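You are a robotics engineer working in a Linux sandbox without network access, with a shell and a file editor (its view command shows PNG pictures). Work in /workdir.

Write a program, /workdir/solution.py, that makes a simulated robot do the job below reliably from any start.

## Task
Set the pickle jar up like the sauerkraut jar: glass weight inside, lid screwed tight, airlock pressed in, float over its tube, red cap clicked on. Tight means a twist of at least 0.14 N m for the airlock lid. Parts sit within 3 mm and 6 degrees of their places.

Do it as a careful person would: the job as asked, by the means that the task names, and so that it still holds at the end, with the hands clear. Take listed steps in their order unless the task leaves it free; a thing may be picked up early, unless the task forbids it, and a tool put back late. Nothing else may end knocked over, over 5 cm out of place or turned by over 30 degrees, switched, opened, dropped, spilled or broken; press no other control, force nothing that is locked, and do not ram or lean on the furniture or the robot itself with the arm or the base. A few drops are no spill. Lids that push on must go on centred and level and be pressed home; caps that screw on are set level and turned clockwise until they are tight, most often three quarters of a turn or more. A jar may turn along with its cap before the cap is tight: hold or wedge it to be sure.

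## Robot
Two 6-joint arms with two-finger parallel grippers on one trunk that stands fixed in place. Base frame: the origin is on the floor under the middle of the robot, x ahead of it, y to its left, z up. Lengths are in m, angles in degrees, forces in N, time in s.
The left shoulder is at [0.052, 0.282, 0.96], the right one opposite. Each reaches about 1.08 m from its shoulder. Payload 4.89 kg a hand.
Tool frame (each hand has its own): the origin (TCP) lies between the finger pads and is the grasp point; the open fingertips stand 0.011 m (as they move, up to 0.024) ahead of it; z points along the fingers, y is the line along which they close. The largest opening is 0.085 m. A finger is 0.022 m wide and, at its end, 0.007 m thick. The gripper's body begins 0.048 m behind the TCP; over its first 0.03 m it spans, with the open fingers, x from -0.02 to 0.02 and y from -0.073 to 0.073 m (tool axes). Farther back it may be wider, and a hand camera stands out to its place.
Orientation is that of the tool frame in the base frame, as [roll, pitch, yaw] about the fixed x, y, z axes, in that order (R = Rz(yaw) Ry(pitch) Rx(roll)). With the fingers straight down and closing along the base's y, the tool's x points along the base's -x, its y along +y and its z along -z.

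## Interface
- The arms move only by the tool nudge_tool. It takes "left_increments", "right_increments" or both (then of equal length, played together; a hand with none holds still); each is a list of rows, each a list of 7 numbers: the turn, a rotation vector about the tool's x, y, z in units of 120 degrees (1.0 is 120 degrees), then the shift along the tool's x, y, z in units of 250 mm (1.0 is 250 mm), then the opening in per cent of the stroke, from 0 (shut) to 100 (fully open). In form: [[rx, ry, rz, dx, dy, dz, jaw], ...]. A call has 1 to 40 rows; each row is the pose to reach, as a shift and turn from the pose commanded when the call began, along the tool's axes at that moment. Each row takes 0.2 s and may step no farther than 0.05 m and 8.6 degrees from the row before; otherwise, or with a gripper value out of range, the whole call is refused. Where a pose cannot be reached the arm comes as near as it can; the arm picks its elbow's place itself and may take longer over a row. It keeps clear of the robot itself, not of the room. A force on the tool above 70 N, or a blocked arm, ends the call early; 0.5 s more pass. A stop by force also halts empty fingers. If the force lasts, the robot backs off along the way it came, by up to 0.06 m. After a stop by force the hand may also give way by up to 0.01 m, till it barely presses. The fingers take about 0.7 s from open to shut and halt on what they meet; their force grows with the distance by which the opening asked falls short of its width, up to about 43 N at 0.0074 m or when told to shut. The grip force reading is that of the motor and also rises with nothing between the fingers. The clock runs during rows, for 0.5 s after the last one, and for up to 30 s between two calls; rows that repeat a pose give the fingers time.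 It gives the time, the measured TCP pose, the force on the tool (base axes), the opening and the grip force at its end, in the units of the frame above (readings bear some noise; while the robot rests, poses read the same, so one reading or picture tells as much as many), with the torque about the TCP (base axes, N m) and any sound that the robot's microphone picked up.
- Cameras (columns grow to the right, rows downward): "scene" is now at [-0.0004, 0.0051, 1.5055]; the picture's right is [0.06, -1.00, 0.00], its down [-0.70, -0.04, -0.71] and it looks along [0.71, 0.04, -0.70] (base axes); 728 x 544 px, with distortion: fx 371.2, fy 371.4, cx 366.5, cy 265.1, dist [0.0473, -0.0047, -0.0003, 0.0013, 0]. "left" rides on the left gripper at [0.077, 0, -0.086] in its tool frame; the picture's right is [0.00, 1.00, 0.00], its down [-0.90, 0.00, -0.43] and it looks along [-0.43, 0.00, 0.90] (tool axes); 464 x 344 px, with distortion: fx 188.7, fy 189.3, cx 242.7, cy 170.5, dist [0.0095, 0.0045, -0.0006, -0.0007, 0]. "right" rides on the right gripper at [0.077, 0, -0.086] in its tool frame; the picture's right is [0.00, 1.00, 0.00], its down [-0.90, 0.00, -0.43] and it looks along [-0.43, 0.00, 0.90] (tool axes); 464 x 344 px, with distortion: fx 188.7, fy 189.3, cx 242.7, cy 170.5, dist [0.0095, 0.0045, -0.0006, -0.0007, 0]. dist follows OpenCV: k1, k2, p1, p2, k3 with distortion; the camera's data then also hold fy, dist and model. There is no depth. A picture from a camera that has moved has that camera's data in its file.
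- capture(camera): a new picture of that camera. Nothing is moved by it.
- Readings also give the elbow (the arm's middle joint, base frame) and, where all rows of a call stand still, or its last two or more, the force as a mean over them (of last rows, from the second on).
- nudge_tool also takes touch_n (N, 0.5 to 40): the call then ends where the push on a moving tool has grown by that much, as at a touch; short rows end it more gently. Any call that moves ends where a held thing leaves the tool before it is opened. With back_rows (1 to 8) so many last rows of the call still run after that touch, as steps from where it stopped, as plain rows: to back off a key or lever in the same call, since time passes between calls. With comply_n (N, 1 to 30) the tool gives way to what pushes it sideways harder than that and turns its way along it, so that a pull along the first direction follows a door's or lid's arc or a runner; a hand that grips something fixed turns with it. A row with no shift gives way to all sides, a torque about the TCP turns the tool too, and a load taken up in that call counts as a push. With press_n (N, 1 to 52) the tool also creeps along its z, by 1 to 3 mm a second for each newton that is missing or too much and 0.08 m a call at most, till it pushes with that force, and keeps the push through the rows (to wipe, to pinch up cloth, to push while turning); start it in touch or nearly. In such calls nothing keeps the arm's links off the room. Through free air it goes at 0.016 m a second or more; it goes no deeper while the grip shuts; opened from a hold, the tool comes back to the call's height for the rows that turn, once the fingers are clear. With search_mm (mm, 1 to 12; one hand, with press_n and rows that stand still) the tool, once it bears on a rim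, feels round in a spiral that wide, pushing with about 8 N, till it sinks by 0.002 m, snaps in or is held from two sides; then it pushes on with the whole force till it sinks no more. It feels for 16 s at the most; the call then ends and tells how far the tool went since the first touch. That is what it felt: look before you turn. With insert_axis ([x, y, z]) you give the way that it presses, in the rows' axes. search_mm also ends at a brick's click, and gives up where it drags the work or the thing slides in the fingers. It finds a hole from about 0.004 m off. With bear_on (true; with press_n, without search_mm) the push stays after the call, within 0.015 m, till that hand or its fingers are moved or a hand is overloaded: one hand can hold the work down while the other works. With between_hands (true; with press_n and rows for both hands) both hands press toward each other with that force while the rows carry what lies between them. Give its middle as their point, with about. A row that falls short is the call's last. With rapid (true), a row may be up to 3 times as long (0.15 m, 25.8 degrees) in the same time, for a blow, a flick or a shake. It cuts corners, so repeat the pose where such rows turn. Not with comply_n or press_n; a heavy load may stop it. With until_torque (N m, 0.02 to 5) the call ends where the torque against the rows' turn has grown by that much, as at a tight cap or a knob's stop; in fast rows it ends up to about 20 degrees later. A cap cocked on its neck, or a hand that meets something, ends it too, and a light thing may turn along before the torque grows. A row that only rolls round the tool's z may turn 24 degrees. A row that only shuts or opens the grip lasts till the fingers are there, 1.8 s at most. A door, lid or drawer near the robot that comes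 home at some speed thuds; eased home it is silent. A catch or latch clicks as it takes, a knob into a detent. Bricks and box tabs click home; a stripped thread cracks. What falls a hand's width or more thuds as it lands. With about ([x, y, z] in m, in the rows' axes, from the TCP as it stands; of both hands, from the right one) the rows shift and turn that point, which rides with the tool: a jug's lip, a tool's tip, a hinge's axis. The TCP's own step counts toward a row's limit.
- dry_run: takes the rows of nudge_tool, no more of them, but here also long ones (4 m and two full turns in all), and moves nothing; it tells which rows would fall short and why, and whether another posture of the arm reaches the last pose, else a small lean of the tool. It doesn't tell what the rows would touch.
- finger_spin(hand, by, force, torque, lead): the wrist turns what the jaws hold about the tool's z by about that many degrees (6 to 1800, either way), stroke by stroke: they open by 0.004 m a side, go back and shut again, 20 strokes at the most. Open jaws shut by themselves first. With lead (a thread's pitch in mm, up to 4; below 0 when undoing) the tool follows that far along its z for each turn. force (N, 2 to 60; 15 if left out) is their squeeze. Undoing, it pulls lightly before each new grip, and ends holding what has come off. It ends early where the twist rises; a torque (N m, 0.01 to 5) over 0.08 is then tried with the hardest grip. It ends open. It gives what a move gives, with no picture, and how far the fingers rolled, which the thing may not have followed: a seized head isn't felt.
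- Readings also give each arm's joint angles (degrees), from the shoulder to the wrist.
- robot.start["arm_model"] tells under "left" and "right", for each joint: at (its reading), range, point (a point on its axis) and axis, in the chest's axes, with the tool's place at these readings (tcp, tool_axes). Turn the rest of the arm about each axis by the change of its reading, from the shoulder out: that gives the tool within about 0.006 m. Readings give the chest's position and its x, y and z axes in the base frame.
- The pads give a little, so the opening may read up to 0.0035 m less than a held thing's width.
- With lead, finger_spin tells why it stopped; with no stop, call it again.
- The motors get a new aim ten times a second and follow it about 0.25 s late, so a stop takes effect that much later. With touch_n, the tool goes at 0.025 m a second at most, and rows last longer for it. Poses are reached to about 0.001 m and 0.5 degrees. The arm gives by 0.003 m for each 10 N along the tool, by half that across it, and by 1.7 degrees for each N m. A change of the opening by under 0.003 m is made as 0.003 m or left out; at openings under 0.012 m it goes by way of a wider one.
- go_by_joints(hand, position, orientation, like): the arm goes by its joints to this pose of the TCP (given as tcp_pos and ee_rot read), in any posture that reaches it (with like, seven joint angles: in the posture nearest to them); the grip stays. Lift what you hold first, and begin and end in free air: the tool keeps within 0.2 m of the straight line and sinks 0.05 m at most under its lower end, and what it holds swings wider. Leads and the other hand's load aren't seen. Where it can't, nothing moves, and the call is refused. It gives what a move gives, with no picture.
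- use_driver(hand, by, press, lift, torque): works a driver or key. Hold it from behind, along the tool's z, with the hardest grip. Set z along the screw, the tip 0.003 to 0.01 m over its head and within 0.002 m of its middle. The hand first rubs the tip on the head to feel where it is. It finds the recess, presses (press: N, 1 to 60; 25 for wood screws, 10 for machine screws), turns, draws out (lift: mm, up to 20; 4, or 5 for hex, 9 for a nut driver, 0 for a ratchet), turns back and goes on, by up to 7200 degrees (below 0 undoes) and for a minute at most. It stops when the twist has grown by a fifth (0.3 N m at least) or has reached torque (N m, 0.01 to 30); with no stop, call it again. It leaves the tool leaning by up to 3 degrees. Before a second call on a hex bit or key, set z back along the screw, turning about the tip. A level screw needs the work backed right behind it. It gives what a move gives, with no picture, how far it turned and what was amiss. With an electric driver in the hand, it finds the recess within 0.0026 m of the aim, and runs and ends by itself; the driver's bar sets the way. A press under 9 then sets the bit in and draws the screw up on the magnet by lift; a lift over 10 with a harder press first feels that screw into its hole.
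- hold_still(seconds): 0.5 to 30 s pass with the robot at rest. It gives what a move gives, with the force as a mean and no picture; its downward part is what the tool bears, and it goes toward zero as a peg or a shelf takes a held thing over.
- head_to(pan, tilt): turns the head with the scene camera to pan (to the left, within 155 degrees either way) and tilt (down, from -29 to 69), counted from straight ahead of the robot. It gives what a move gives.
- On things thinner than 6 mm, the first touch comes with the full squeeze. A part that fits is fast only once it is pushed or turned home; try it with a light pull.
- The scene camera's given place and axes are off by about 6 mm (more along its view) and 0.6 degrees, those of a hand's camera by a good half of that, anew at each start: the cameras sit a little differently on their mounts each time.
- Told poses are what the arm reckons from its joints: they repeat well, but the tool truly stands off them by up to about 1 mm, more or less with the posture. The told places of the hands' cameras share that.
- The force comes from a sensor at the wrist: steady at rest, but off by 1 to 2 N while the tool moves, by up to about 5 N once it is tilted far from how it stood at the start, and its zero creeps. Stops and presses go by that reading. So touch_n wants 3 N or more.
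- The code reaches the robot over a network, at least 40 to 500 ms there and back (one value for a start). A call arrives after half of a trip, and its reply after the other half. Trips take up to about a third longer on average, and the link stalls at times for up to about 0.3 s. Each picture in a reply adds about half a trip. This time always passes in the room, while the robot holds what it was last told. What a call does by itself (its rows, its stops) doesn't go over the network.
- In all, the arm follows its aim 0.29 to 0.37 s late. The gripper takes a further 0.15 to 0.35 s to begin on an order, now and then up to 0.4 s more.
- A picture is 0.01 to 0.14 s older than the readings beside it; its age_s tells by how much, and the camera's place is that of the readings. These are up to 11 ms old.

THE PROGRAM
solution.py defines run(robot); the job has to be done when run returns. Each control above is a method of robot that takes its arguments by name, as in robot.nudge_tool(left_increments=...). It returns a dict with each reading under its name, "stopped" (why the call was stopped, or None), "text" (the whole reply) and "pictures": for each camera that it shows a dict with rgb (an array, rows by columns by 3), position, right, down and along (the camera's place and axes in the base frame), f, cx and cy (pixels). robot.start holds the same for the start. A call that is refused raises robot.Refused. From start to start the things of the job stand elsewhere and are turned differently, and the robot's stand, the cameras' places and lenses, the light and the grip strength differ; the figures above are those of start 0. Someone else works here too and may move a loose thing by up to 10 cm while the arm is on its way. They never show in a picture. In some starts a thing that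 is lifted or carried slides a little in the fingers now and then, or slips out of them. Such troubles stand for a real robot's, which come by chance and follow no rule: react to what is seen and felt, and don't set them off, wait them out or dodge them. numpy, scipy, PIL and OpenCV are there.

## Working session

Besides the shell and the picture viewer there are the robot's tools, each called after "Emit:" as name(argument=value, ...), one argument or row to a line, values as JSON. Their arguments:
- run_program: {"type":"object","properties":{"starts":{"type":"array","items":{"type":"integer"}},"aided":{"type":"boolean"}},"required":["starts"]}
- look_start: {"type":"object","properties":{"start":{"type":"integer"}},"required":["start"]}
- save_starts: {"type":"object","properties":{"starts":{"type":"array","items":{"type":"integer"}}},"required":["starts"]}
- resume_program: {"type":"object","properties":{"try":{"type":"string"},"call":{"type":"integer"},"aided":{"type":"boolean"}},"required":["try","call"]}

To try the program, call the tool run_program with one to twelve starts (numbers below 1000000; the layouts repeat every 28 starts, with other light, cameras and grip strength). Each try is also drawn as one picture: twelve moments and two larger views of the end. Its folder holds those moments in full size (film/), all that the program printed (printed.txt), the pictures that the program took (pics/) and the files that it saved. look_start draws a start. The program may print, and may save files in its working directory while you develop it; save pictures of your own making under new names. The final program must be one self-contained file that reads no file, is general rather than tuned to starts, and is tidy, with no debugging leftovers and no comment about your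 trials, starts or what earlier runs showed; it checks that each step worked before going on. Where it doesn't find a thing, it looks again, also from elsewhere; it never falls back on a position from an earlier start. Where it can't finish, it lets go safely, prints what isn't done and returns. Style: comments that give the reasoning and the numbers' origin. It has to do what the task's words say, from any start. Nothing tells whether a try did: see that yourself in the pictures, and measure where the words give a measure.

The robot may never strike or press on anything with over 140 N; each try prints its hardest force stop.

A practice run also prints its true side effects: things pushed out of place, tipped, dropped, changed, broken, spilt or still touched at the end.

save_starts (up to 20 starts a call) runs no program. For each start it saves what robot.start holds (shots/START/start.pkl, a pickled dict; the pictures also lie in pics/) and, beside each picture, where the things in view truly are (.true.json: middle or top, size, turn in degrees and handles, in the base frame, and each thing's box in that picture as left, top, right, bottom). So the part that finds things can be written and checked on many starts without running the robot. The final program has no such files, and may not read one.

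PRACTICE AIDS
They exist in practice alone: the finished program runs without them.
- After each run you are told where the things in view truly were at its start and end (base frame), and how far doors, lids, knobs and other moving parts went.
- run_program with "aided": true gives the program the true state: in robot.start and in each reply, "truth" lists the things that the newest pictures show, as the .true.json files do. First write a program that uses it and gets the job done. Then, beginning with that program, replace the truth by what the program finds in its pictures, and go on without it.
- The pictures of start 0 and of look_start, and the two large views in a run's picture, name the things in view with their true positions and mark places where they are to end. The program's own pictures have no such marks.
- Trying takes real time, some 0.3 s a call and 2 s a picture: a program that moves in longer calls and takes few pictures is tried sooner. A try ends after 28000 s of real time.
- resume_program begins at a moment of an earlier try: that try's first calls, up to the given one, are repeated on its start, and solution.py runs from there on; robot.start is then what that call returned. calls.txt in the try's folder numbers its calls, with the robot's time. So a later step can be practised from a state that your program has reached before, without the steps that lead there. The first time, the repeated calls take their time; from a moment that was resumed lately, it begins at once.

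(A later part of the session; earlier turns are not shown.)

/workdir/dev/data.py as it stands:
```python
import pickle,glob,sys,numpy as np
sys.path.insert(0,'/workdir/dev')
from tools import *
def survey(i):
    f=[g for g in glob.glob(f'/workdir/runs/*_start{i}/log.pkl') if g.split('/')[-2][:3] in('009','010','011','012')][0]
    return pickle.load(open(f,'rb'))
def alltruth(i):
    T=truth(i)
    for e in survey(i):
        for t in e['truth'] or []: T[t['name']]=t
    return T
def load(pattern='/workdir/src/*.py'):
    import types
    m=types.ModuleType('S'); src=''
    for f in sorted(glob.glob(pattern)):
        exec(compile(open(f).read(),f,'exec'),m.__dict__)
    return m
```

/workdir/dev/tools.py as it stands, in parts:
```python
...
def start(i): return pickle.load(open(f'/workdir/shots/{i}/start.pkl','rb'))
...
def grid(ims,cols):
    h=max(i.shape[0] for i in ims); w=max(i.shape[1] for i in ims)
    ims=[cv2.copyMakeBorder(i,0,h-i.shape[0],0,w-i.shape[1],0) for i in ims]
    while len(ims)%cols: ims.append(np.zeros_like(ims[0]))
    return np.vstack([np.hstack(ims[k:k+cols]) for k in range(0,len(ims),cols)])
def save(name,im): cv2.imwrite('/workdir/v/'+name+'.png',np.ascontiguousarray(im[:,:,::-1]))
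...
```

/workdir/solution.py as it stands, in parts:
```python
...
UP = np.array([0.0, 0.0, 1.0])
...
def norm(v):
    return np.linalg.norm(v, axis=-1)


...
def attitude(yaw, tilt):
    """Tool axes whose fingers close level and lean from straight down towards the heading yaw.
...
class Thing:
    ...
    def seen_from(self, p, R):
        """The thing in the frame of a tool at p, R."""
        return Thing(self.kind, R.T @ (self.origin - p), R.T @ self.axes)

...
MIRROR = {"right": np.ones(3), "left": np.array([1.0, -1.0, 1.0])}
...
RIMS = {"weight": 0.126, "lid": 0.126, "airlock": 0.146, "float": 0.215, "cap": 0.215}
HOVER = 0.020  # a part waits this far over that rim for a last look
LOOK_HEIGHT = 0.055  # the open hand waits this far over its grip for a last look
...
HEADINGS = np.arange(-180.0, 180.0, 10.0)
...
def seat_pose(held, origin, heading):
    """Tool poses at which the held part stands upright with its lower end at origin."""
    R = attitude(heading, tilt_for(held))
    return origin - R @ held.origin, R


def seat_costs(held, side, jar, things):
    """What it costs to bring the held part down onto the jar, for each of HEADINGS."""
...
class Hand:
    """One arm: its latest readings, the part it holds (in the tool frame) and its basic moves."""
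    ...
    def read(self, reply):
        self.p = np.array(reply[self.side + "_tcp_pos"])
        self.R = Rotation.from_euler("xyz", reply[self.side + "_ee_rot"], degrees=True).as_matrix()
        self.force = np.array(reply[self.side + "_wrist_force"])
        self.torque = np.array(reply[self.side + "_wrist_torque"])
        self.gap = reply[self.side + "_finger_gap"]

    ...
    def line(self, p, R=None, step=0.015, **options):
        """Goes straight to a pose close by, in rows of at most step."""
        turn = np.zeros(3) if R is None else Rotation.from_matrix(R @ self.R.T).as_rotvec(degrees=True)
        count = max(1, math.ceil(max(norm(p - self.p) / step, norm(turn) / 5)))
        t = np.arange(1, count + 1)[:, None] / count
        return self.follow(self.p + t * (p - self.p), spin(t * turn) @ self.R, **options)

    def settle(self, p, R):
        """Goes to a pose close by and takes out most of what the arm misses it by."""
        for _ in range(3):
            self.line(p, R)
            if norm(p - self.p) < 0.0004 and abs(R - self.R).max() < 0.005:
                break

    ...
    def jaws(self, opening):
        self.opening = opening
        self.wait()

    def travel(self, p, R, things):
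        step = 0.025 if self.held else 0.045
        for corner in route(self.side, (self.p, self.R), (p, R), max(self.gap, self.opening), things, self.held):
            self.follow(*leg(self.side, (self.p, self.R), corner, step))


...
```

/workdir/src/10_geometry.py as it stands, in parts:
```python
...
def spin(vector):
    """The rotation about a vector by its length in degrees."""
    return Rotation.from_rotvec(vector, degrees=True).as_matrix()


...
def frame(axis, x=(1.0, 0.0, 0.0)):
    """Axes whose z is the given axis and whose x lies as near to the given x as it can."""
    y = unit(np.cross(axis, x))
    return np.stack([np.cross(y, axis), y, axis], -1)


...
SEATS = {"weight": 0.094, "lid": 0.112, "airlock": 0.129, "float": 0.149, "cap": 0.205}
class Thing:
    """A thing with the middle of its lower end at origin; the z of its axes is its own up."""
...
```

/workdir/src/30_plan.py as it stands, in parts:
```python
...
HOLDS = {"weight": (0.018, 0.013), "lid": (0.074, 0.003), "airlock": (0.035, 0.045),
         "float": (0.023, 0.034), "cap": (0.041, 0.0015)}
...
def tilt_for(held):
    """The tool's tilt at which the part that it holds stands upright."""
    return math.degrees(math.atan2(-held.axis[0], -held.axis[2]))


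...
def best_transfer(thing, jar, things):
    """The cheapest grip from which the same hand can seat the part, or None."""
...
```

```bash
cd /workdir && cat >> dev/data.py <<'E'
NAMES={'pickle jar':'jar','glass weight':'weight','airlock lid':'lid','airlock':'airlock','airlock float':'float','airlock cap':'cap','drying block':'block','sauerkraut jar':'sauerkraut','chew tower leaflet':'stand'}
def thing_of(S,t):
    k=NAMES[t['name']]; c=np.array(t['centre']); yaw=t['yaw']; Rz=S.spin([0,0,yaw])
    if k=='stand': return S.Thing(k,[c[0],c[1],0.74],S.spin([0,0,yaw-90]))
    if k=='airlock' and t['tilt']>60:
        ax=-Rz[:,0]; c[2]=0.7575
        return S.Thing(k,c-0.043*ax,S.frame(ax,S.UP))
    return S.Thing(k,[c[0],c[1],t['foot_top_z'][0]],Rz)
def world(S,i):
    T=alltruth(i); W={NAMES[n]:thing_of(S,t) for n,t in T.items() if n in NAMES}
    if 'stand' not in W:
        s=W['sauerkraut']; W['stand']=S.Thing('stand',s.origin+[-0.109,0.56,0])
    return W
E
cat > dev/t_plan.py <<'E'
import sys,time; sys.path.insert(0,'dev')
from data import *
S=load('/workdir/src/[1-4]0_*.py')
for i in range(28):
    W=world(S,i); jar=W['jar']; line=f'{i:2d} '
    t0=time.time()
    for k in ('weight','lid','airlock','float','cap'):
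        th=[t for n,t in W.items() if n!=k]
        g,c=S.best_transfer(W[k],jar,{s:th for s in S.MIRROR})
        line+=f'| {k[:3]} '+(f'{g.side[0]} t{S.tilt_for(g.held):4.0f} o{(g.opening-S.HOLDS[k][0])*1000:2.0f} c{c:4.1f} ' if g else 'NONE              ')
        W[k]=S.Thing(k,jar.origin+S.SEATS[k]*S.UP)
    print(line,f'{time.time()-t0:.1f}s')
E
python3 dev/t_plan.py
```

```text
 0 | wei l t  -0 o16 c 0.2 | lid l t  12 o11 c 0.1 | air r t  50 o16 c 1.0 | flo r t  24 o16 c 0.2 | cap l t  -0 o16 c 0.0  2.6s
 1 | wei l t  36 o16 c 1.7 | lid r t  12 o11 c 0.1 | air r t  60 o16 c 1.4 | flo r t  12 o16 c 0.2 | cap r t  12 o16 c 0.1  2.2s
 2 | wei l t  36 o16 c 2.5 | lid l t  12 o11 c 0.1 | air r t  50 o16 c 2.1 | flo l t  24 o16 c 0.3 | cap l t  12 o16 c 0.1  2.0s
 3 | wei l t  24 o16 c 1.2 | lid l t  -0 o11 c 0.1 | air l t  75 o16 c 1.5 | flo r t  36 o16 c 0.8 | cap l t  12 o16 c 0.1  1.6s
 4 | wei l t  24 o16 c 0.7 | lid r t  12 o11 c 0.2 | air r t -50 o16 c 2.4 | flo r t  12 o16 c 0.1 | cap r t  24 o16 c 0.3  1.8s
 5 | wei l t  12 o16 c 0.2 | lid l t  -0 o11 c 0.1 | air r t  60 o16 c 2.0 | flo l t  12 o16 c 0.1 | cap r t  12 o16 c 0.1  1.6s
 6 | wei l t  12 o16 c 0.2 | lid l t  12 o11 c 0.1 | air l t  60 o16 c 1.0 | flo l t  24 o16 c 0.2 | cap l t  24 o16 c 0.4  1.8s
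 7 | wei l t  12 o16 c 0.2 | lid l t  24 o11 c 0.5 | air r t  50 o16 c 1.0 | flo l t  12 o16 c 0.2 | cap l t  12 o16 c 0.1  2.3s
 8 | wei l t  24 o16 c 0.5 | lid l t  -0 o11 c 0.1 | air l t  60 o16 c 0.9 | flo l t  12 o16 c 0.2 | cap l t  -0 o16 c 0.0  1.8s
 9 | wei l t  -0 o16 c 0.1 | lid l t  -0 o11 c 0.0 | air r t  60 o16 c 3.3 | flo r t -12 o16 c 0.3 | cap l t  -0 o16 c 0.0  2.3s
10 | wei l t  12 o16 c 0.4 | lid l t  -0 o11 c 0.1 | air l t  90 o16 c 5.5 | flo l t  12 o16 c 0.1 | cap l t  12 o16 c 0.1  1.1s
11 | wei l t  -0 o16 c 0.1 | lid l t  -0 o11 c 0.0 | air l t  75 o16 c 1.7 | flo l t  -0 o16 c 0.0 | cap l t  -0 o16 c 0.1  3.1s
12 | wei l t  12 o16 c 0.2 | lid l t  12 o11 c 0.1 | air r t  50 o16 c 0.9 | flo l t  12 o16 c 0.1 | cap r t  24 o16 c 0.3  2.9s
13 | wei l t  -0 o16 c 0.1 | lid l t  -0 o11 c 0.1 | air l t  40 o 6 c 7.4 | flo l t  -0 o16 c 0.0 | cap r t  24 o16 c 0.2  1.8s
14 | wei l t  12 o16 c 0.2 | lid l t  12 o11 c 0.2 | air r t  90 o16 c 2.9 | flo l t  24 o16 c 0.2 | cap r t  24 o16 c 0.7  1.4s
15 | wei r t  12 o16 c 0.2 | lid l t  -0 o11 c 0.0 | air NONE              | flo l t  -0 o16 c 0.0 | cap l t  -0 o16 c 0.0  2.1s
16 | wei l t  24 o16 c 1.0 | lid l t  12 o11 c 0.2 | air r t  60 o16 c 1.0 | flo l t  24 o16 c 0.2 | cap l t  12 o16 c 0.2  1.9s
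17 | wei l t  24 o16 c 0.4 | lid l t  -0 o11 c 0.0 | air NONE              | flo l t  24 o16 c 0.3 | cap l t -12 o16 c 0.1  1.6s
18 | wei l t  12 o16 c 0.3 | lid l t  12 o11 c 0.1 | air NONE              | flo l t  12 o16 c 0.1 | cap l t  12 o16 c 0.1  1.3s
19 | wei l t  12 o16 c 0.2 | lid l t  -0 o11 c 0.0 | air r t -50 o16 c 1.7 | flo l t -12 o16 c 0.2 | cap l t  -0 o16 c 0.0  2.0s
20 | wei r t  24 o16 c 0.5 | lid l t  -0 o11 c 0.0 | air NONE              | flo l t  12 o16 c 0.1 | cap r t  -0 o16 c 0.0  1.9s
21 | wei l t  24 o16 c 0.9 | lid l t  -0 o11 c 0.0 | air l t  75 o16 c 1.8 | flo l t  -0 o16 c 0.2 | cap r t  36 o16 c 0.6  1.3s
22 | wei l t  12 o16 c 0.3 | lid l t  36 o11 c 0.8 | air r t  75 o16 c 1.5 | flo l t  12 o16 c 0.1 | cap r t  24 o16 c 1.2  1.3s
23 | wei l t  12 o16 c 0.2 | lid l t  12 o11 c 0.1 | air NONE              | flo l t  12 o16 c 0.2 | cap l t  12 o16 c 0.2  1.5s
24 | wei l t  12 o16 c 0.2 | lid r t  -0 o11 c 0.1 | air l t  75 o 6 c 5.5 | flo l t  12 o16 c 0.2 | cap l t  12 o16 c 0.1  1.8s
25 | wei l t  12 o16 c 0.2 | lid l t  -0 o11 c 0.1 | air l t  60 o16 c 1.2 | flo l t  12 o16 c 0.1 | cap l t  12 o16 c 0.1  2.0s
26 | wei l t  -0 o16 c 0.1 | lid l t  24 o11 c 1.1 | air r t  50 o16 c 0.9 | flo r t  24 o16 c 0.2 | cap l t  -0 o16 c 0.1  2.0s
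27 | wei l t  12 o16 c 0.3 | lid l t  12 o11 c 0.1 | air r t  60 o16 c 1.9 | flo l t  24 o16 c 0.2 | cap l t  12 o16 c 0.2  2.2s
```

```bash
cd /workdir && cat > dev/exp.py <<'E'
import pickle
np.set_printoptions(precision=4,suppress=True,linewidth=200)
NAMES={'pickle jar':'jar','glass weight':'weight','airlock lid':'lid','airlock':'airlock','airlock float':'float','airlock cap':'cap','drying block':'block','sauerkraut jar':'sauerkraut','chew tower leaflet':'stand'}
def thing_of(t):
    k=NAMES[t['name']]; c=np.array(t['centre']); yaw=t['yaw']; Rz=spin([0,0,yaw])
    if k=='stand': return Thing(k,[c[0],c[1],0.74],spin([0,0,yaw-90]))
    if k=='airlock' and t['tilt']>60:
        ax=-Rz[:,0]; c[2]=0.7575
        return Thing(k,c-0.043*ax,frame(ax,UP))
    return Thing(k,[c[0],c[1],t['foot_top_z'][0]],Rz)
LOG=[]; W={}; RAW={}
class Spy:
    def __init__(s,r): s.r=r; s.Refused=r.Refused; s.start=dict(r.start); s.last=None
    def __getattr__(s,n):
        def f(**k):
            s.last=getattr(s.r,n)(**k); return s.last
        return f
def snap(robot,H,cam,tag,show=()):
    rep=robot.r.capture(camera=cam)
    LOG.append(dict(tag=tag,cam=cam,pic=rep['pictures'][cam],truth=rep.get('truth'),poses={s:(h.p.copy(),h.R.copy(),h.gap) for s,h in H.items()}))
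    for t in rep.get('truth') or []:
        if t['name'] in NAMES:
            W[NAMES[t['name']]]=thing_of(t); RAW[NAMES[t['name']]]=t
            if NAMES[t['name']] in show: print('    truth',tag,t['name'],t['centre'],'yaw',t['yaw'],'tilt',t['tilt'],t['foot_top_z'])
    pickle.dump(LOG,open('log.pkl','wb'))
def say(h,tag):
    t=h.robot.last['text']
    print(tag,h.side,'p',h.p,'F',h.force,'T',h.torque,'gap',h.gap,'|',' ; '.join(l for l in t.split('\n') if not l.startswith(('left_','right_','chest','head','left joints','right joints','t:'))))
def others(k): return [t for n,t in W.items() if n!=k]
def fetch(robot,H,k,sides=('left','right')):
    for _ in range(3):
        best=None
        g,c=best_transfer(W[k],W['jar'],{s:others(k) for s in MIRROR})
        h=H[g.side]; h.opening=g.opening; was=W[k].origin.copy()
        o=H['left' if g.side=='right' else 'right']
        park=np.array([0.42,-0.42,1.12])*MIRROR[o.side]
        if norm(o.p-park)>0.02: o.travel(park,attitude(0,0),list(W.values()))
        h.travel(g.p+LOOK_HEIGHT*UP,g.R,list(W.values())); snap(robot,H,g.side,k+' hover',[k])
        if norm(was-W[k].origin)<0.002: break
    h.line(g.p+0.01*UP); h.settle(g.p,g.R); h.jaws(0); say(h,k+' gripped tilt %.0f'%tilt_for(g.held))
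    h.held=W[k].seen_from(h.p,h.R); h.held.origin[1]=0
    h.line(h.p+LOOK_HEIGHT*UP); snap(robot,H,g.side,k+' lifted',[k])
    return h
def over(robot,H,h):
    k=h.held.kind
    heading=HEADINGS[np.argmin(seat_costs(h.held,h.side,W['jar'],others(k)))]
    at=lambda z,d=np.zeros(3): seat_pose(h.held,W['jar'].origin+z*UP+d,heading)
    h.travel(*at(RIMS[k]+HOVER),others(k)); snap(robot,H,h.side,k+' over',[k,'jar','lid'])
    h.settle(*at(RIMS[k]+0.005)); snap(robot,H,h.side,k+' near',[k,'jar'])
    return at
E
cat > dev/e5.py <<'E'
def run(robot):
    robot=Spy(robot); robot.start.update(robot.hold_still(seconds=0.5))
    H={s:Hand(robot,s) for s in MIRROR}
    snap(robot,H,'scene','first',NAMES.values())
    h=fetch(robot,H,'airlock'); at=over(robot,H,h)
    h.line(*at(0.125),step=0.002,touch_n=4); say(h,'touch'); snap(robot,H,h.side,'touch',['airlock','jar'])
    p0=h.p.copy(); R0=h.R.copy()
    for k in range(1,22):
        h.robot.last=None
        h.read(robot.nudge_tool(**{h.side+'_increments':[[0,0,0,*(R0.T@[0,0,-0.0015]/0.25),0]]*3})); say(h,'push%d'%k)
        if k%3==0: snap(robot,H,h.side,'push',['airlock','jar'])
        if h.force[2]>48: break
    snap(robot,H,h.side,'pushed',['airlock','jar'])
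    for _ in range(k):
        h.read(robot.nudge_tool(**{h.side+'_increments':[[0,0,0,*(R0.T@[0,0,0.002]/0.25),0]]*3})); say(h,'back')
        if h.force[2]<3: break
    h.held=None; h.jaws(0.05); h.line(h.p-0.05*h.R[:,2]); snap(robot,H,h.side,'released',['airlock','jar','lid'])
E
cat src/[1-4]0_*.py dev/exp.py dev/e5.py > solution.py; tail -5 runs/007_start0/calls.txt | cut -c1-200
```

```text
35 72.7 s nudge_tool
36 74.0 s nudge_tool
37 74.1 s capture
38 78.9 s nudge_tool
39 79.1 s capture
```

Emit:
resume_program(
  try="007_start0",
  call=38,
  aided=true,
)

```text
start 0: the program ran to its end; ended at 178 s after 67 calls; force stops 0; side effects: none; picture: runs/013_start0/film.png
truly, at the start (base frame, m): pickle jar middle [0.798, 0.128, 0.803], turned -58.0 degrees; glass weight middle [0.663, 0.282, 0.754], turned 21.0 degrees; airlock float middle [0.866, -0.086, 0.763], turned 7.0 degrees; airlock lid middle [0.678, 0.143, 0.757], turned 109.0 degrees; airlock middle [0.64, -0.026, 0.757], turned 10.0 degrees; airlock cap middle [0.627, -0.116, 0.746], turned -49.0 degrees; chew tower leaflet middle [0.881, 0.53, 0.873], turned 90.0 degrees; drying block middle [0.79, -0.05, 0.754], turned -90.0 degrees
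truly, at the end (base frame, m): pickle jar middle [0.798, 0.126, 0.803], turned -146.0 degrees; glass weight middle [0.798, 0.126, 0.848], turned -67.0 degrees; airlock float middle [0.866, -0.086, 0.763], turned 7.0 degrees; airlock lid middle [0.798, 0.126, 0.869], turned 80.0 degrees; airlock middle [0.798, 0.126, 0.911], turned -150.0 degrees; airlock cap middle [0.627, -0.116, 0.746], turned -49.0 degrees; drying block middle [0.79, -0.05, 0.754], turned -90.0 degrees; sauerkraut jar middle [0.99, -0.03, 0.849], turned -90.0 degrees
 0.04 -0.12  0.03] gap 0.0347 | 
push17 right p [0.7893 0.1202 0.9254] F [-3.5 -2.3 36.3] T [ 0.02 -0.09  0.05] gap 0.0347 | 
push18 right p [0.7893 0.1202 0.9254] F [-2.  -1.3 37.5] T [ 0.1  -0.23  0.02] gap 0.0347 | 
    truth push pickle jar [0.798, 0.126, 0.803] yaw -146.0 tilt 0 [0.74, 0.866]
    truth push airlock [0.798, 0.126, 0.911] yaw -150.0 tilt 0 [0.868, 0.954]
push19 right p [0.7893 0.1202 0.9253] F [-2.7 -1.8 40.7] T [ 0.08 -0.19  0.04] gap 0.0347 | 
push20 right p [0.7893 0.1202 0.9253] F [-2.6 -1.7 42.2] T [ 0.09 -0.22  0.02] gap 0.0347 | 
push21 right p [0.7892 0.1202 0.9251] F [-2.7 -1.9 44.8] T [ 0.13 -0.28  0.04] gap 0.0347 | 
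    truth push pickle jar [0.798, 0.126, 0.803] yaw -146.0 tilt 0 [0.74, 0.866]
    truth push airlock [0.798, 0.126, 0.911] yaw -150.0 tilt 0 [0.868, 0.954]
    truth pushed pickle jar [0.798, 0.126, 0.803] yaw -146.0 tilt 0 [0.74, 0.866]
    truth pushed airlock [0.798, 0.126, 0.911] yaw -150.0 tilt 0 [0.868, 0.954]
back right p [0.7893 0.1202 0.9251] F [-2.6 -1.9 41.9] T [ 0.16 -0.35  0.03] gap 0.0347 | 
back right p [0.7894 0.1203 0.9251] F [-2.7 -1.8 38.9] T [ 0.19 -0.4   0.01] gap 0.0347 | 
back right p [0.7895 0.1203 0.9251] F [-1.7 -1.4 36.5] T [ 0.28 -0.51  0.02] gap 0.0347 | 
back right p [0.7895 0.1203 0.9252] F [ 0.8  0.3 31.1] T [ 0.34 -0.62  0.01] gap 0.0347 | 
back right p [0.7897 0.1204 0.9252] F [-6.3 -4.2 31.4] T [-0.02  0.07  0.07] gap 0.0347 | 
back right p [0.7897 0.1204 0.9252] F [ 0.7  0.7 23. ] T [ 0.31 -0.61  0.  ] gap 0.0347 | 
back right p [0.7899 0.1205 0.9252] F [-2.1 -2.  25.5] T [ 0.19 -0.37  0.05] gap 0.0347 | 
back right p [0.7899 0.1205 0.9253] F [ 2.9  1.5 17.6] T [ 0.32 -0.58  0.07] gap 0.0347 | 
back right p [0.7899 0.1205 0.9253] F [ 2.5  0.5 14.7] T [ 0.24 -0.46  0.07] gap 0.0347 | 
back right p [0.7899 0.1206 0.9253] F [ 0.9 -0.7 14.3] T [ 0.19 -0.34  0.08] gap 0.0347 | 
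back right p [0.7898 0.1207 0.9252] F [ 0.6 -0.6 11.3] T [ 0.17 -0.37  0.05] gap 0.0347 | 
back right p [0.7898 0.1207 0.9253] F [ 0.5 -0.8  8.1] T [ 0.21 -0.41  0.08] gap 0.0347 | 
back right p [0.7899 0.1207 0.9253] F [ 0.2 -0.6  5.2] T [ 0.18 -0.4   0.04] gap 0.0347 | 
back right p [0.7899 0.1208 0.9254] F [ 0.4 -0.6  1.3] T [ 0.18 -0.39  0.05] gap 0.0347 | 
    truth released pickle jar [0.798, 0.126, 0.803] yaw -146.0 tilt 0 [0.74, 0.866]
    truth released airlock lid [0.798, 0.126, 0.869] yaw 80.0 tilt 0 [0.852, 0.886]
    truth released airlock [0.798, 0.126, 0.911] yaw -150.0 tilt 0 [0.868, 0.954]
```

```bash
cd /workdir && head -50 runs/013_start0/printed.txt | cut -c1-230; python3 - <<'E'
import sys; sys.path.insert(0,'dev')
from tools import *
L=pickle.load(open('runs/013_start0/log.pkl','rb'))
print([e['tag'] for e in L])
save('a',grid([e['pic']['rgb'] for e in L if e['tag'] in('airlock hover','airlock lifted','airlock over','airlock near','pushed','released')],3))
E
```

```text
    truth first pickle jar [0.798, 0.125, 0.803] yaw -146.0 tilt 0 [0.74, 0.866]
    truth first glass weight [0.797, 0.126, 0.848] yaw -67.0 tilt 0 [0.834, 0.862]
    truth first airlock float [0.866, -0.086, 0.763] yaw 7.0 tilt 0 [0.74, 0.787]
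    truth first airlock lid [0.798, 0.125, 0.869] yaw 80.0 tilt 0 [0.852, 0.886]
    truth first airlock [0.64, -0.026, 0.757] yaw 10.0 tilt 90 [0.74, 0.775]
    truth first airlock cap [0.627, -0.116, 0.746] yaw -49.0 tilt 0 [0.74, 0.752]
    truth airlock hover airlock [0.64, -0.026, 0.757] yaw 10.0 tilt 90 [0.74, 0.775]
airlock gripped tilt 50 right p [ 0.6253 -0.0282  0.7673] F [ 0.8 -0.3 -1.4] T [-0.06 -0.01  0.03] gap 0.0347 | 
    truth airlock lifted airlock [0.64, -0.026, 0.812] yaw -88.0 tilt 90 [0.795, 0.83]
    truth airlock over pickle jar [0.798, 0.125, 0.803] yaw -146.0 tilt 0 [0.74, 0.866]
    truth airlock over airlock lid [0.798, 0.125, 0.869] yaw 80.0 tilt 0 [0.852, 0.886]
    truth airlock over airlock [0.798, 0.125, 0.949] yaw -150.0 tilt 0 [0.906, 0.992]
    truth airlock near pickle jar [0.798, 0.125, 0.803] yaw -146.0 tilt 0 [0.74, 0.866]
    truth airlock near airlock [0.798, 0.125, 0.934] yaw -150.0 tilt 0 [0.891, 0.977]
touch right p [0.7896 0.1203 0.927 ] F [ 0.4 -0.4 -0.2] T [ 0.05 -0.14  0.04] gap 0.0347 | stopped in row 13 (right hand): the force on the tool changed by as much as was asked; the commanded pose now lies on the row's line, as fa
    truth touch pickle jar [0.798, 0.125, 0.803] yaw -146.0 tilt 0 [0.74, 0.866]
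    truth touch airlock [0.798, 0.125, 0.912] yaw -150.0 tilt 0 [0.869, 0.955]
push1 right p [0.7895 0.1203 0.9269] F [ 0.1 -0.4  2.4] T [ 0.03 -0.17  0.02] gap 0.0347 | 
push2 right p [0.7894 0.1203 0.9269] F [ 0.3 -0.4  4.1] T [ 0.04 -0.18  0.02] gap 0.0347 | 
push3 right p [0.7893 0.1203 0.9269] F [ 0.2 -0.4  5.3] T [ 0.06 -0.19  0.04] gap 0.0347 | 
    truth push pickle jar [0.798, 0.125, 0.803] yaw -146.0 tilt 0 [0.74, 0.866]
    truth push airlock [0.798, 0.125, 0.912] yaw -150.0 tilt 0 [0.869, 0.955]
push4 right p [0.7898 0.1204 0.9268] F [-1.3 -0.8  8.5] T [ 0.04 -0.17  0.02] gap 0.0347 | 
push5 right p [0.7897 0.1204 0.9268] F [ 0.1 -0.6  9.8] T [ 0.05 -0.19  0.03] gap 0.0347 | 
push6 right p [0.7896 0.1204 0.9267] F [ 0.2 -0.9 13.1] T [ 0.08 -0.16  0.06] gap 0.0347 | 
    truth push pickle jar [0.798, 0.125, 0.803] yaw -146.0 tilt 0 [0.74, 0.866]
    truth push airlock [0.798, 0.125, 0.912] yaw -150.0 tilt 0 [0.869, 0.955]
push7 right p [0.7895 0.1204 0.9267] F [ 0.  -0.8 14.5] T [ 0.09 -0.22  0.04] gap 0.0347 | 
push8 right p [0.7898 0.1205 0.9266] F [-1.5 -1.2 17.6] T [ 0.09 -0.18  0.05] gap 0.0347 | 
push9 right p [0.7896 0.1205 0.9265] F [-0.2 -1.  19.1] T [ 0.09 -0.26  0.04] gap 0.0347 | 
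    truth push pickle jar [0.798, 0.125, 0.803] yaw -146.0 tilt 0 [0.74, 0.866]
    truth push airlock [0.798, 0.125, 0.912] yaw -150.0 tilt 1 [0.868, 0.955]
push10 right p [0.7894 0.1205 0.9264] F [ 0.  -0.8 20.9] T [ 0.1  -0.28  0.02] gap 0.0347 | 
push11 right p [0.7896 0.1205 0.9263] F [-1.9 -1.6 24. ] T [ 0.12 -0.21  0.04] gap 0.0347 | 
push12 right p [0.7893 0.1204 0.9261] F [-0.7 -1.4 25.2] T [ 0.16 -0.31  0.05] gap 0.0347 | 
    truth push pickle jar [0.798, 0.126, 0.803] yaw -146.0 tilt 0 [0.74, 0.866]
    truth push airlock [0.798, 0.126, 0.911] yaw -150.0 tilt 1 [0.868, 0.955]
push13 right p [0.7894 0.1203 0.9256] F [-1.2 -0.5 26.9] T [ 0.07 -0.16  0.02] gap 0.0347 | heard: snap
push14 right p [0.7894 0.1203 0.9255] F [-1.8 -1.  28.2] T [ 0.05 -0.11  0.03] gap 0.0347 | 
push15 right p [0.7894 0.1203 0.9255] F [-3.6 -2.1 32.2] T [ 0.   -0.04  0.02] gap 0.0347 | 
    truth push pickle jar [0.798, 0.126, 0.803] yaw -146.0 tilt 0 [0.74, 0.866]
    truth push airlock [0.798, 0.126, 0.911] yaw -150.0 tilt 0 [0.868, 0.954]
push16 right p [0.7894 0.1203 0.9254] F [-3.  -1.8 32.6] T [ 0.04 -0.12  0.03] gap 0.0347 | 
push17 right p [0.7893 0.1202 0.9254] F [-3.5 -2.3 36.3] T [ 0.02 -0.09  0.05] gap 0.0347 | 
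push18 right p [0.7893 0.1202 0.9254] F [-2.  -1.3 37.5] T [ 0.1  -0.23  0.02] gap 0.0347 | 
    truth push pickle jar [0.798, 0.126, 0.803] yaw -146.0 tilt 0 [0.74, 0.866]
    truth push airlock [0.798, 0.126, 0.911] yaw -150.0 tilt 0 [0.868, 0.954]
push19 right p [0.7893 0.1202 0.9253] F [-2.7 -1.8 40.7] T [ 0.08 -0.19  0.04] gap 0.0347 | 
push20 right p [0.7893 0.1202 0.9253] F [-2.6 -1.7 42.2] T [ 0.09 -0.22  0.02] gap 0.0347 | 
push21 right p [0.7892 0.1202 0.9251] F [-2.7 -1.9 44.8] T [ 0.13 -0.28  0.04] gap 0.0347 | 
['first', 'airlock hover', 'airlock lifted', 'airlock over', 'airlock near', 'touch', 'push', 'push', 'push', 'push', 'push', 'push', 'push', 'pushed', 'released']
```

View /workdir/v/a.png

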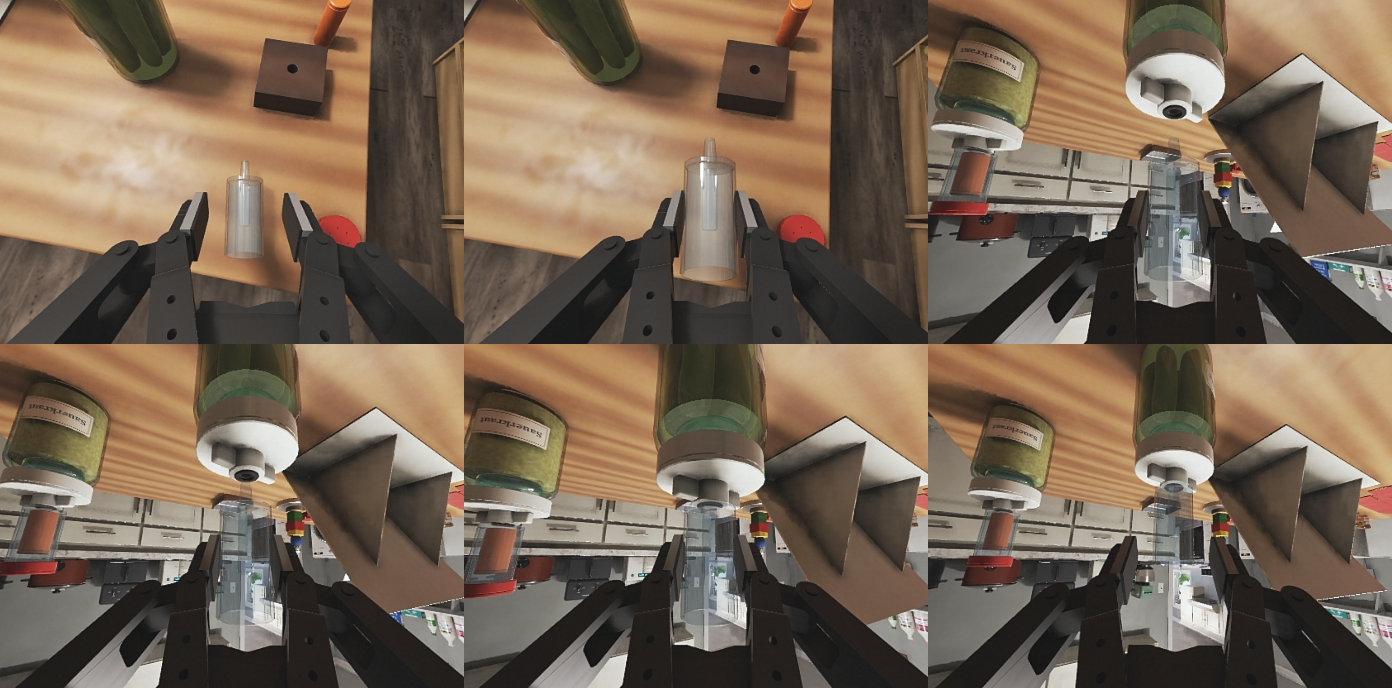

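```bash
cd /workdir && cat > dev/e6.py <<'E'
def run(robot):
    robot=Spy(robot); robot.start.update(robot.hold_still(seconds=0.5))
    H={s:Hand(robot,s) for s in MIRROR}
    snap(robot,H,'scene','first'); snap(robot,H,'right','first')
    W['airlock']=Thing('airlock',W['jar'].origin+SEATS['airlock']*UP)
    h=fetch(robot,H,'float'); at=over(robot,H,h)
    h.line(*at(0.184),step=0.004,touch_n=4); say(h,'in'); snap(robot,H,h.side,'in',['float','airlock'])
    h.held=None; h.jaws(0.032); say(h,'open'); snap(robot,H,h.side,'dropped',['float','airlock'])
    h.line(h.p+0.04*UP); snap(robot,H,h.side,'up',['float','airlock']); snap(robot,H,'scene','up',['float','airlock'])
    h=fetch(robot,H,'cap'); at=over(robot,H,h)
    h.line(*at(0.19),step=0.002,touch_n=4); say(h,'touch'); snap(robot,H,h.side,'touch',['cap','airlock'])
    for f in (6,12,18,24,30,36,42,48):
        h.read(robot.nudge_tool(**{h.side+'_increments':[[0,0,0,0,0,0,0]]*8},press_n=f,insert_axis=list(h.R.T@-UP))); say(h,'press%d'%f)
        snap(robot,H,h.side,'press',['cap'])
    for _ in range(20):
        h.read(robot.nudge_tool(**{h.side+'_increments':[[0,0,0,*(h.R.T@[0,0,0.003]/0.25),0]]*3})); say(h,'back')
        if h.force[2]<3: break
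    h.held=None; h.jaws(0.055); h.line(h.p+0.05*UP); snap(robot,H,h.side,'released',['cap','airlock','jar','lid','float'])
E
cat src/[1-4]0_*.py dev/exp.py dev/e6.py > solution.py; tail -2 runs/013_start0/calls.txt
```

```text
104 177.4 s nudge_tool
105 177.6 s capture
```

Emit:
resume_program(
  try="013_start0",
  call=104,
  aided=true,
)

```text
start 0: the program crashed; ended at 227 s after 33 calls; force stops 0; side effects: none; picture: runs/014_start0/film.png
truly, at the start (base frame, m): pickle jar middle [0.798, 0.128, 0.803], turned -58.0 degrees; glass weight middle [0.663, 0.282, 0.754], turned 21.0 degrees; airlock float middle [0.866, -0.086, 0.763], turned 7.0 degrees; airlock lid middle [0.678, 0.143, 0.757], turned 109.0 degrees; airlock middle [0.64, -0.026, 0.757], turned 10.0 degrees; airlock cap middle [0.627, -0.116, 0.746], turned -49.0 degrees; chew tower leaflet middle [0.881, 0.53, 0.873], turned 90.0 degrees; drying block middle [0.79, -0.05, 0.754], turned -90.0 degrees
truly, at the end (base frame, m): pickle jar middle [0.798, 0.126, 0.803], turned -146.0 degrees; glass weight middle [0.798, 0.126, 0.848], turned -67.0 degrees; airlock lid middle [0.798, 0.126, 0.869], turned 80.0 degrees; airlock cap middle [0.701, -0.063, 0.746], turned -39.0 degrees; drying block middle [0.79, -0.05, 0.754], turned -90.0 degrees; sauerkraut jar middle [0.99, -0.03, 0.849], turned -90.0 degrees
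] yaw 7.0 tilt 0 [0.74, 0.787]
float gripped tilt 24 right p [ 0.8601 -0.0871  0.8004] F [ 0.6  0.  -0.1] T [-0.06  0.04  0.01] gap 0.0226 | 
    truth float lifted airlock float [0.866, -0.086, 0.818] yaw 7.0 tilt 0 [0.794, 0.841]
    truth float over pickle jar [0.798, 0.126, 0.803] yaw -146.0 tilt 0 [0.74, 0.866]
    truth float over airlock float [0.798, 0.126, 0.998] yaw 27.0 tilt 0 [0.975, 1.022]
    truth float over airlock lid [0.798, 0.126, 0.869] yaw 80.0 tilt 0 [0.852, 0.886]
    truth float near pickle jar [0.798, 0.126, 0.803] yaw -146.0 tilt 0 [0.74, 0.866]
    truth float near airlock float [0.799, 0.126, 0.983] yaw 27.0 tilt 0 [0.959, 1.006]
in right p [0.7931 0.1232 0.985 ] F [ 0.2 -0.4 -0.7] T [0.02 0.01 0.04] gap 0.0226 | 
    truth in airlock float [0.799, 0.127, 0.948] yaw 27.0 tilt 0 [0.924, 0.971]
    truth in airlock [0.798, 0.126, 0.911] yaw -150.0 tilt 0 [0.868, 0.954]
open right p [0.793  0.1233 0.9849] F [ 0.  -0.3 -0.7] T [-0.01 -0.05  0.02] gap 0.0316 | 
    truth dropped airlock float [0.798, 0.127, 0.913] yaw 26.0 tilt 0 [0.89, 0.937]
    truth dropped airlock [0.798, 0.126, 0.911] yaw -150.0 tilt 0 [0.868, 0.954]
    truth up airlock float [0.798, 0.127, 0.913] yaw 26.0 tilt 0 [0.89, 0.937]
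    truth up airlock [0.798, 0.126, 0.911] yaw -150.0 tilt 0 [0.868, 0.954]
    truth up airlock float [0.798, 0.127, 0.913] yaw 26.0 tilt 0 [0.89, 0.937]
    truth up airlock [0.798, 0.126, 0.911] yaw -150.0 tilt 0 [0.868, 0.954]
    truth cap hover airlock cap [0.627, -0.116, 0.746] yaw -49.0 tilt 0 [0.74, 0.752]
cap gripped tilt -0 left p [ 0.6269 -0.116   0.7641] F [ 0.1 -0.1  0.5] T [0.01 0.   0.02] gap 0.0 | 
Traceback (most recent call last):
  File "solution.py", line 589, in run
    h=fetch(robot,H,'cap'); at=over(robot,H,h)
  File "solution.py", line 571, in fetch
    h.line(h.p+LOOK_HEIGHT*UP); snap(robot,H,g.side,k+' lifted',[k])
    ~~~~~~^^^^^^^^^^^^^^^^^^^^
  File "solution.py", line 507, in line
    return self.follow(self.p + t * (p - self.p), spin(t * turn) @ self.R, **options)
           ~~~~~~~~~~~^^^^^^^^^^^^^^^^^^^^^^^^^^^^^^^^^^^^^^^^^^^^^^^^^^^^^^^^^^^^^^^
  File "solution.py", line 492, in follow
    raise Dropped(f"the {self.held.kind} left the fingers")
<run_path>.Dropped: the cap left the fingers
```

View /workdir/runs/014_start0/film.png

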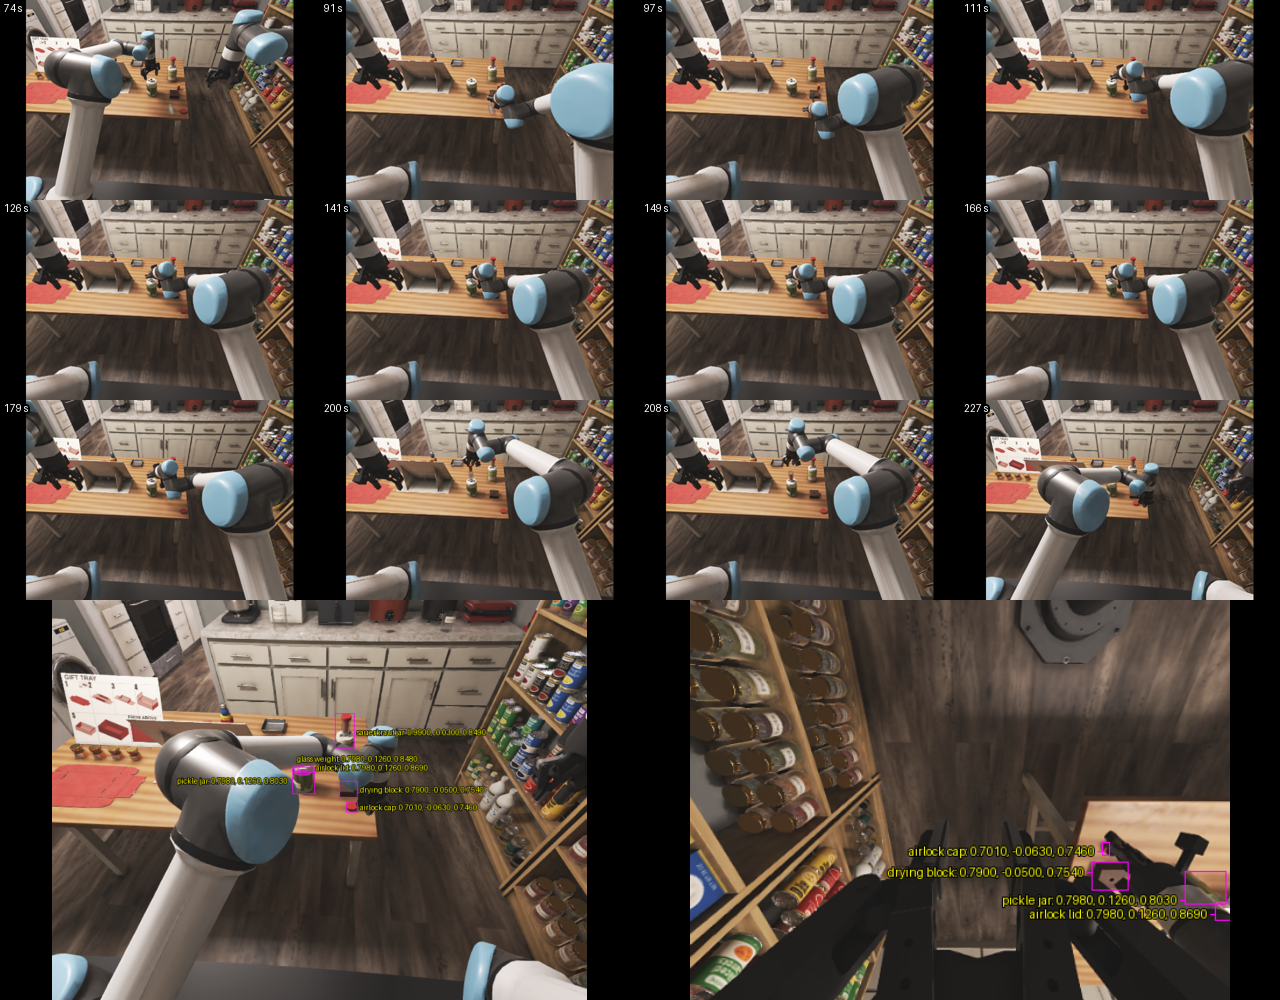

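```bash
cd /workdir && tail -16 runs/014_start0/calls.txt
```

```text
122 200.9 s nudge_tool
123 201.1 s capture
124 203.9 s nudge_tool
125 204.1 s capture
126 206.1 s nudge_tool
127 206.3 s capture
128 207.9 s nudge_tool
129 208.0 s capture
130 208.3 s capture
131 214.4 s nudge_tool
132 219.9 s nudge_tool
133 220.1 s capture
134 221.7 s nudge_tool
135 222.8 s nudge_tool
136 225.1 s nudge_tool
137 226.8 s nudge_tool
```

```bash
cd /workdir && cat > dev/e7.py <<'E'
def run(robot):
    robot=Spy(robot); robot.start.update(robot.hold_still(seconds=0.5))
    H={s:Hand(robot,s) for s in MIRROR}
    h=H['left']; h.opening=0.057; h.line(h.p+0.08*UP)
    snap(robot,H,'scene','first'); snap(robot,H,'left','first',['cap']); snap(robot,H,'right','first')
    W['airlock']=Thing('airlock',W['jar'].origin+SEATS['airlock']*UP)
    h=fetch(robot,H,'cap'); at=over(robot,H,h)
    h.line(*at(0.19),step=0.002,touch_n=4); say(h,'touch'); snap(robot,H,h.side,'touch',['cap','airlock'])
    for f in (6,12,18,24,30,36,42,48):
        h.read(robot.nudge_tool(**{h.side+'_increments':[[0,0,0,0,0,0,0]]*8},press_n=f,insert_axis=list(h.R.T@-UP))); say(h,'press%d'%f)
        snap(robot,H,h.side,'press',['cap'])
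    for _ in range(20):
        h.read(robot.nudge_tool(**{h.side+'_increments':[[0,0,0,*(h.R.T@[0,0,0.003]/0.25),0]]*3})); say(h,'back')
        if h.force[2]<3: break
    h.held=None; h.jaws(0.055); h.line(h.p+0.05*UP); snap(robot,H,h.side,'released',['cap','airlock','jar','lid','float'])
E
cat src/[1-4]0_*.py dev/exp.py dev/e7.py > solution.py
```

```text
(no output)
```

Emit:
resume_program(
  try="014_start0",
  call=137,
  aided=true,
)

```text
start 0: the program ran to its end; ended at 293 s after 50 calls; force stops 0; side effects: none; picture: runs/015_start0/film.png
truly, at the start (base frame, m): pickle jar middle [0.798, 0.128, 0.803], turned -58.0 degrees; glass weight middle [0.663, 0.282, 0.754], turned 21.0 degrees; airlock float middle [0.866, -0.086, 0.763], turned 7.0 degrees; airlock lid middle [0.678, 0.143, 0.757], turned 109.0 degrees; airlock middle [0.64, -0.026, 0.757], turned 10.0 degrees; airlock cap middle [0.627, -0.116, 0.746], turned -49.0 degrees; chew tower leaflet middle [0.881, 0.53, 0.873], turned 90.0 degrees; drying block middle [0.79, -0.05, 0.754], turned -90.0 degrees
truly, at the end (base frame, m): pickle jar middle [0.798, 0.126, 0.803], turned -145.0 degrees; glass weight middle [0.797, 0.126, 0.848], turned -66.0 degrees; airlock float middle [0.798, 0.127, 0.913], turned 26.0 degrees; airlock lid middle [0.798, 0.126, 0.869], turned 81.0 degrees; airlock middle [0.798, 0.126, 0.911], turned -150.0 degrees; airlock cap middle [0.798, 0.126, 0.951], turned -43.0 degrees; drying block middle [0.79, -0.05, 0.754], turned -90.0 degrees; sauerkraut jar middle [0.99, -0.03, 0.849], turned -90.0 degrees; chew tower leaflet middle [0.881, 0.53, 0.873], turned 90.0 degrees
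ck cap [0.799, 0.125, 0.96] yaw -39.0 tilt 1 [0.953, 0.966]
press12 left p [0.7979 0.1264 0.9708] F [0.2 0.  7.2] T [ 0.05 -0.07  0.02] gap 0.041 | 
    truth press airlock cap [0.799, 0.125, 0.953] yaw -39.0 tilt 6 [0.944, 0.962]
press18 left p [0.7984 0.1263 0.9691] F [-1.4  0.5 17.3] T [0.03 0.01 0.02] gap 0.041 | 
    truth press airlock cap [0.799, 0.125, 0.951] yaw -39.0 tilt 3 [0.944, 0.959]
press24 left p [0.7983 0.1265 0.9684] F [-2.6  1.1 23.4] T [0.05 0.03 0.02] gap 0.041 | heard: snap
    truth press airlock cap [0.799, 0.126, 0.951] yaw -39.0 tilt 0 [0.945, 0.957]
press30 left p [0.7982 0.1266 0.9665] F [ 0.1  1.  28.3] T [0.06 0.07 0.03] gap 0.041 | 
    truth press airlock cap [0.799, 0.126, 0.951] yaw -39.0 tilt 0 [0.945, 0.957]
press36 left p [0.7988 0.1264 0.9542] F [-0.2  0.9 27.6] T [0.07 0.01 0.04] gap 0.041 | 
    truth press airlock cap [0.799, 0.126, 0.951] yaw -40.0 tilt 0 [0.945, 0.957]
press42 left p [0.7988 0.1264 0.9321] F [-0.3  1.2 32.3] T [ 0.15 -0.07  0.  ] gap 0.0417 | 
    truth press airlock cap [0.799, 0.126, 0.951] yaw -43.0 tilt 0 [0.945, 0.957]
press48 left p [0.7988 0.1264 0.9268] F [-1.3  1.7 47.4] T [0.07 0.15 0.02] gap 0.0386 | 
    truth press airlock cap [0.799, 0.125, 0.951] yaw -43.0 tilt 0 [0.945, 0.957]
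back left p [0.7988 0.1263 0.9268] F [-0.8  1.3 41.8] T [0.07 0.04 0.01] gap 0.0386 | 
back left p [0.7988 0.1263 0.9268] F [ 0.2  1.  36.5] T [ 0.06 -0.02  0.02] gap 0.0386 | 
back left p [0.7988 0.1263 0.9268] F [ 0.9  0.5 30.9] T [ 0.08 -0.11  0.02] gap 0.0386 | 
back left p [0.7988 0.1263 0.9268] F [ 2.   0.3 25.2] T [ 0.04 -0.14  0.02] gap 0.0386 | 
back left p [0.7988 0.1263 0.9268] F [ 2.7  0.2 19.8] T [-0.01 -0.21  0.03] gap 0.0386 | 
back left p [0.7988 0.1263 0.9268] F [ 3.9 -0.5 14.2] T [ 0.03 -0.28  0.02] gap 0.0386 | 
back left p [0.7987 0.1264 0.9268] F [ 4.1 -0.6  8.8] T [ 0.02 -0.35  0.04] gap 0.0386 | 
back left p [0.7979 0.1267 0.9269] F [ 4.3 -0.6  3.8] T [ 0.05 -0.28  0.03] gap 0.0386 | 
back left p [0.7978 0.1268 0.9269] F [ 3.7 -0.9  0.1] T [ 0.08 -0.25  0.02] gap 0.0386 | 
    truth released pickle jar [0.798, 0.126, 0.803] yaw -145.0 tilt 0 [0.74, 0.866]
    truth released airlock float [0.798, 0.127, 0.913] yaw 26.0 tilt 0 [0.89, 0.937]
    truth released airlock lid [0.798, 0.126, 0.869] yaw 81.0 tilt 0 [0.852, 0.886]
    truth released airlock [0.798, 0.126, 0.911] yaw -150.0 tilt 0 [0.868, 0.954]
    truth released airlock cap [0.798, 0.126, 0.951] yaw -43.0 tilt 0 [0.945, 0.957]
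```

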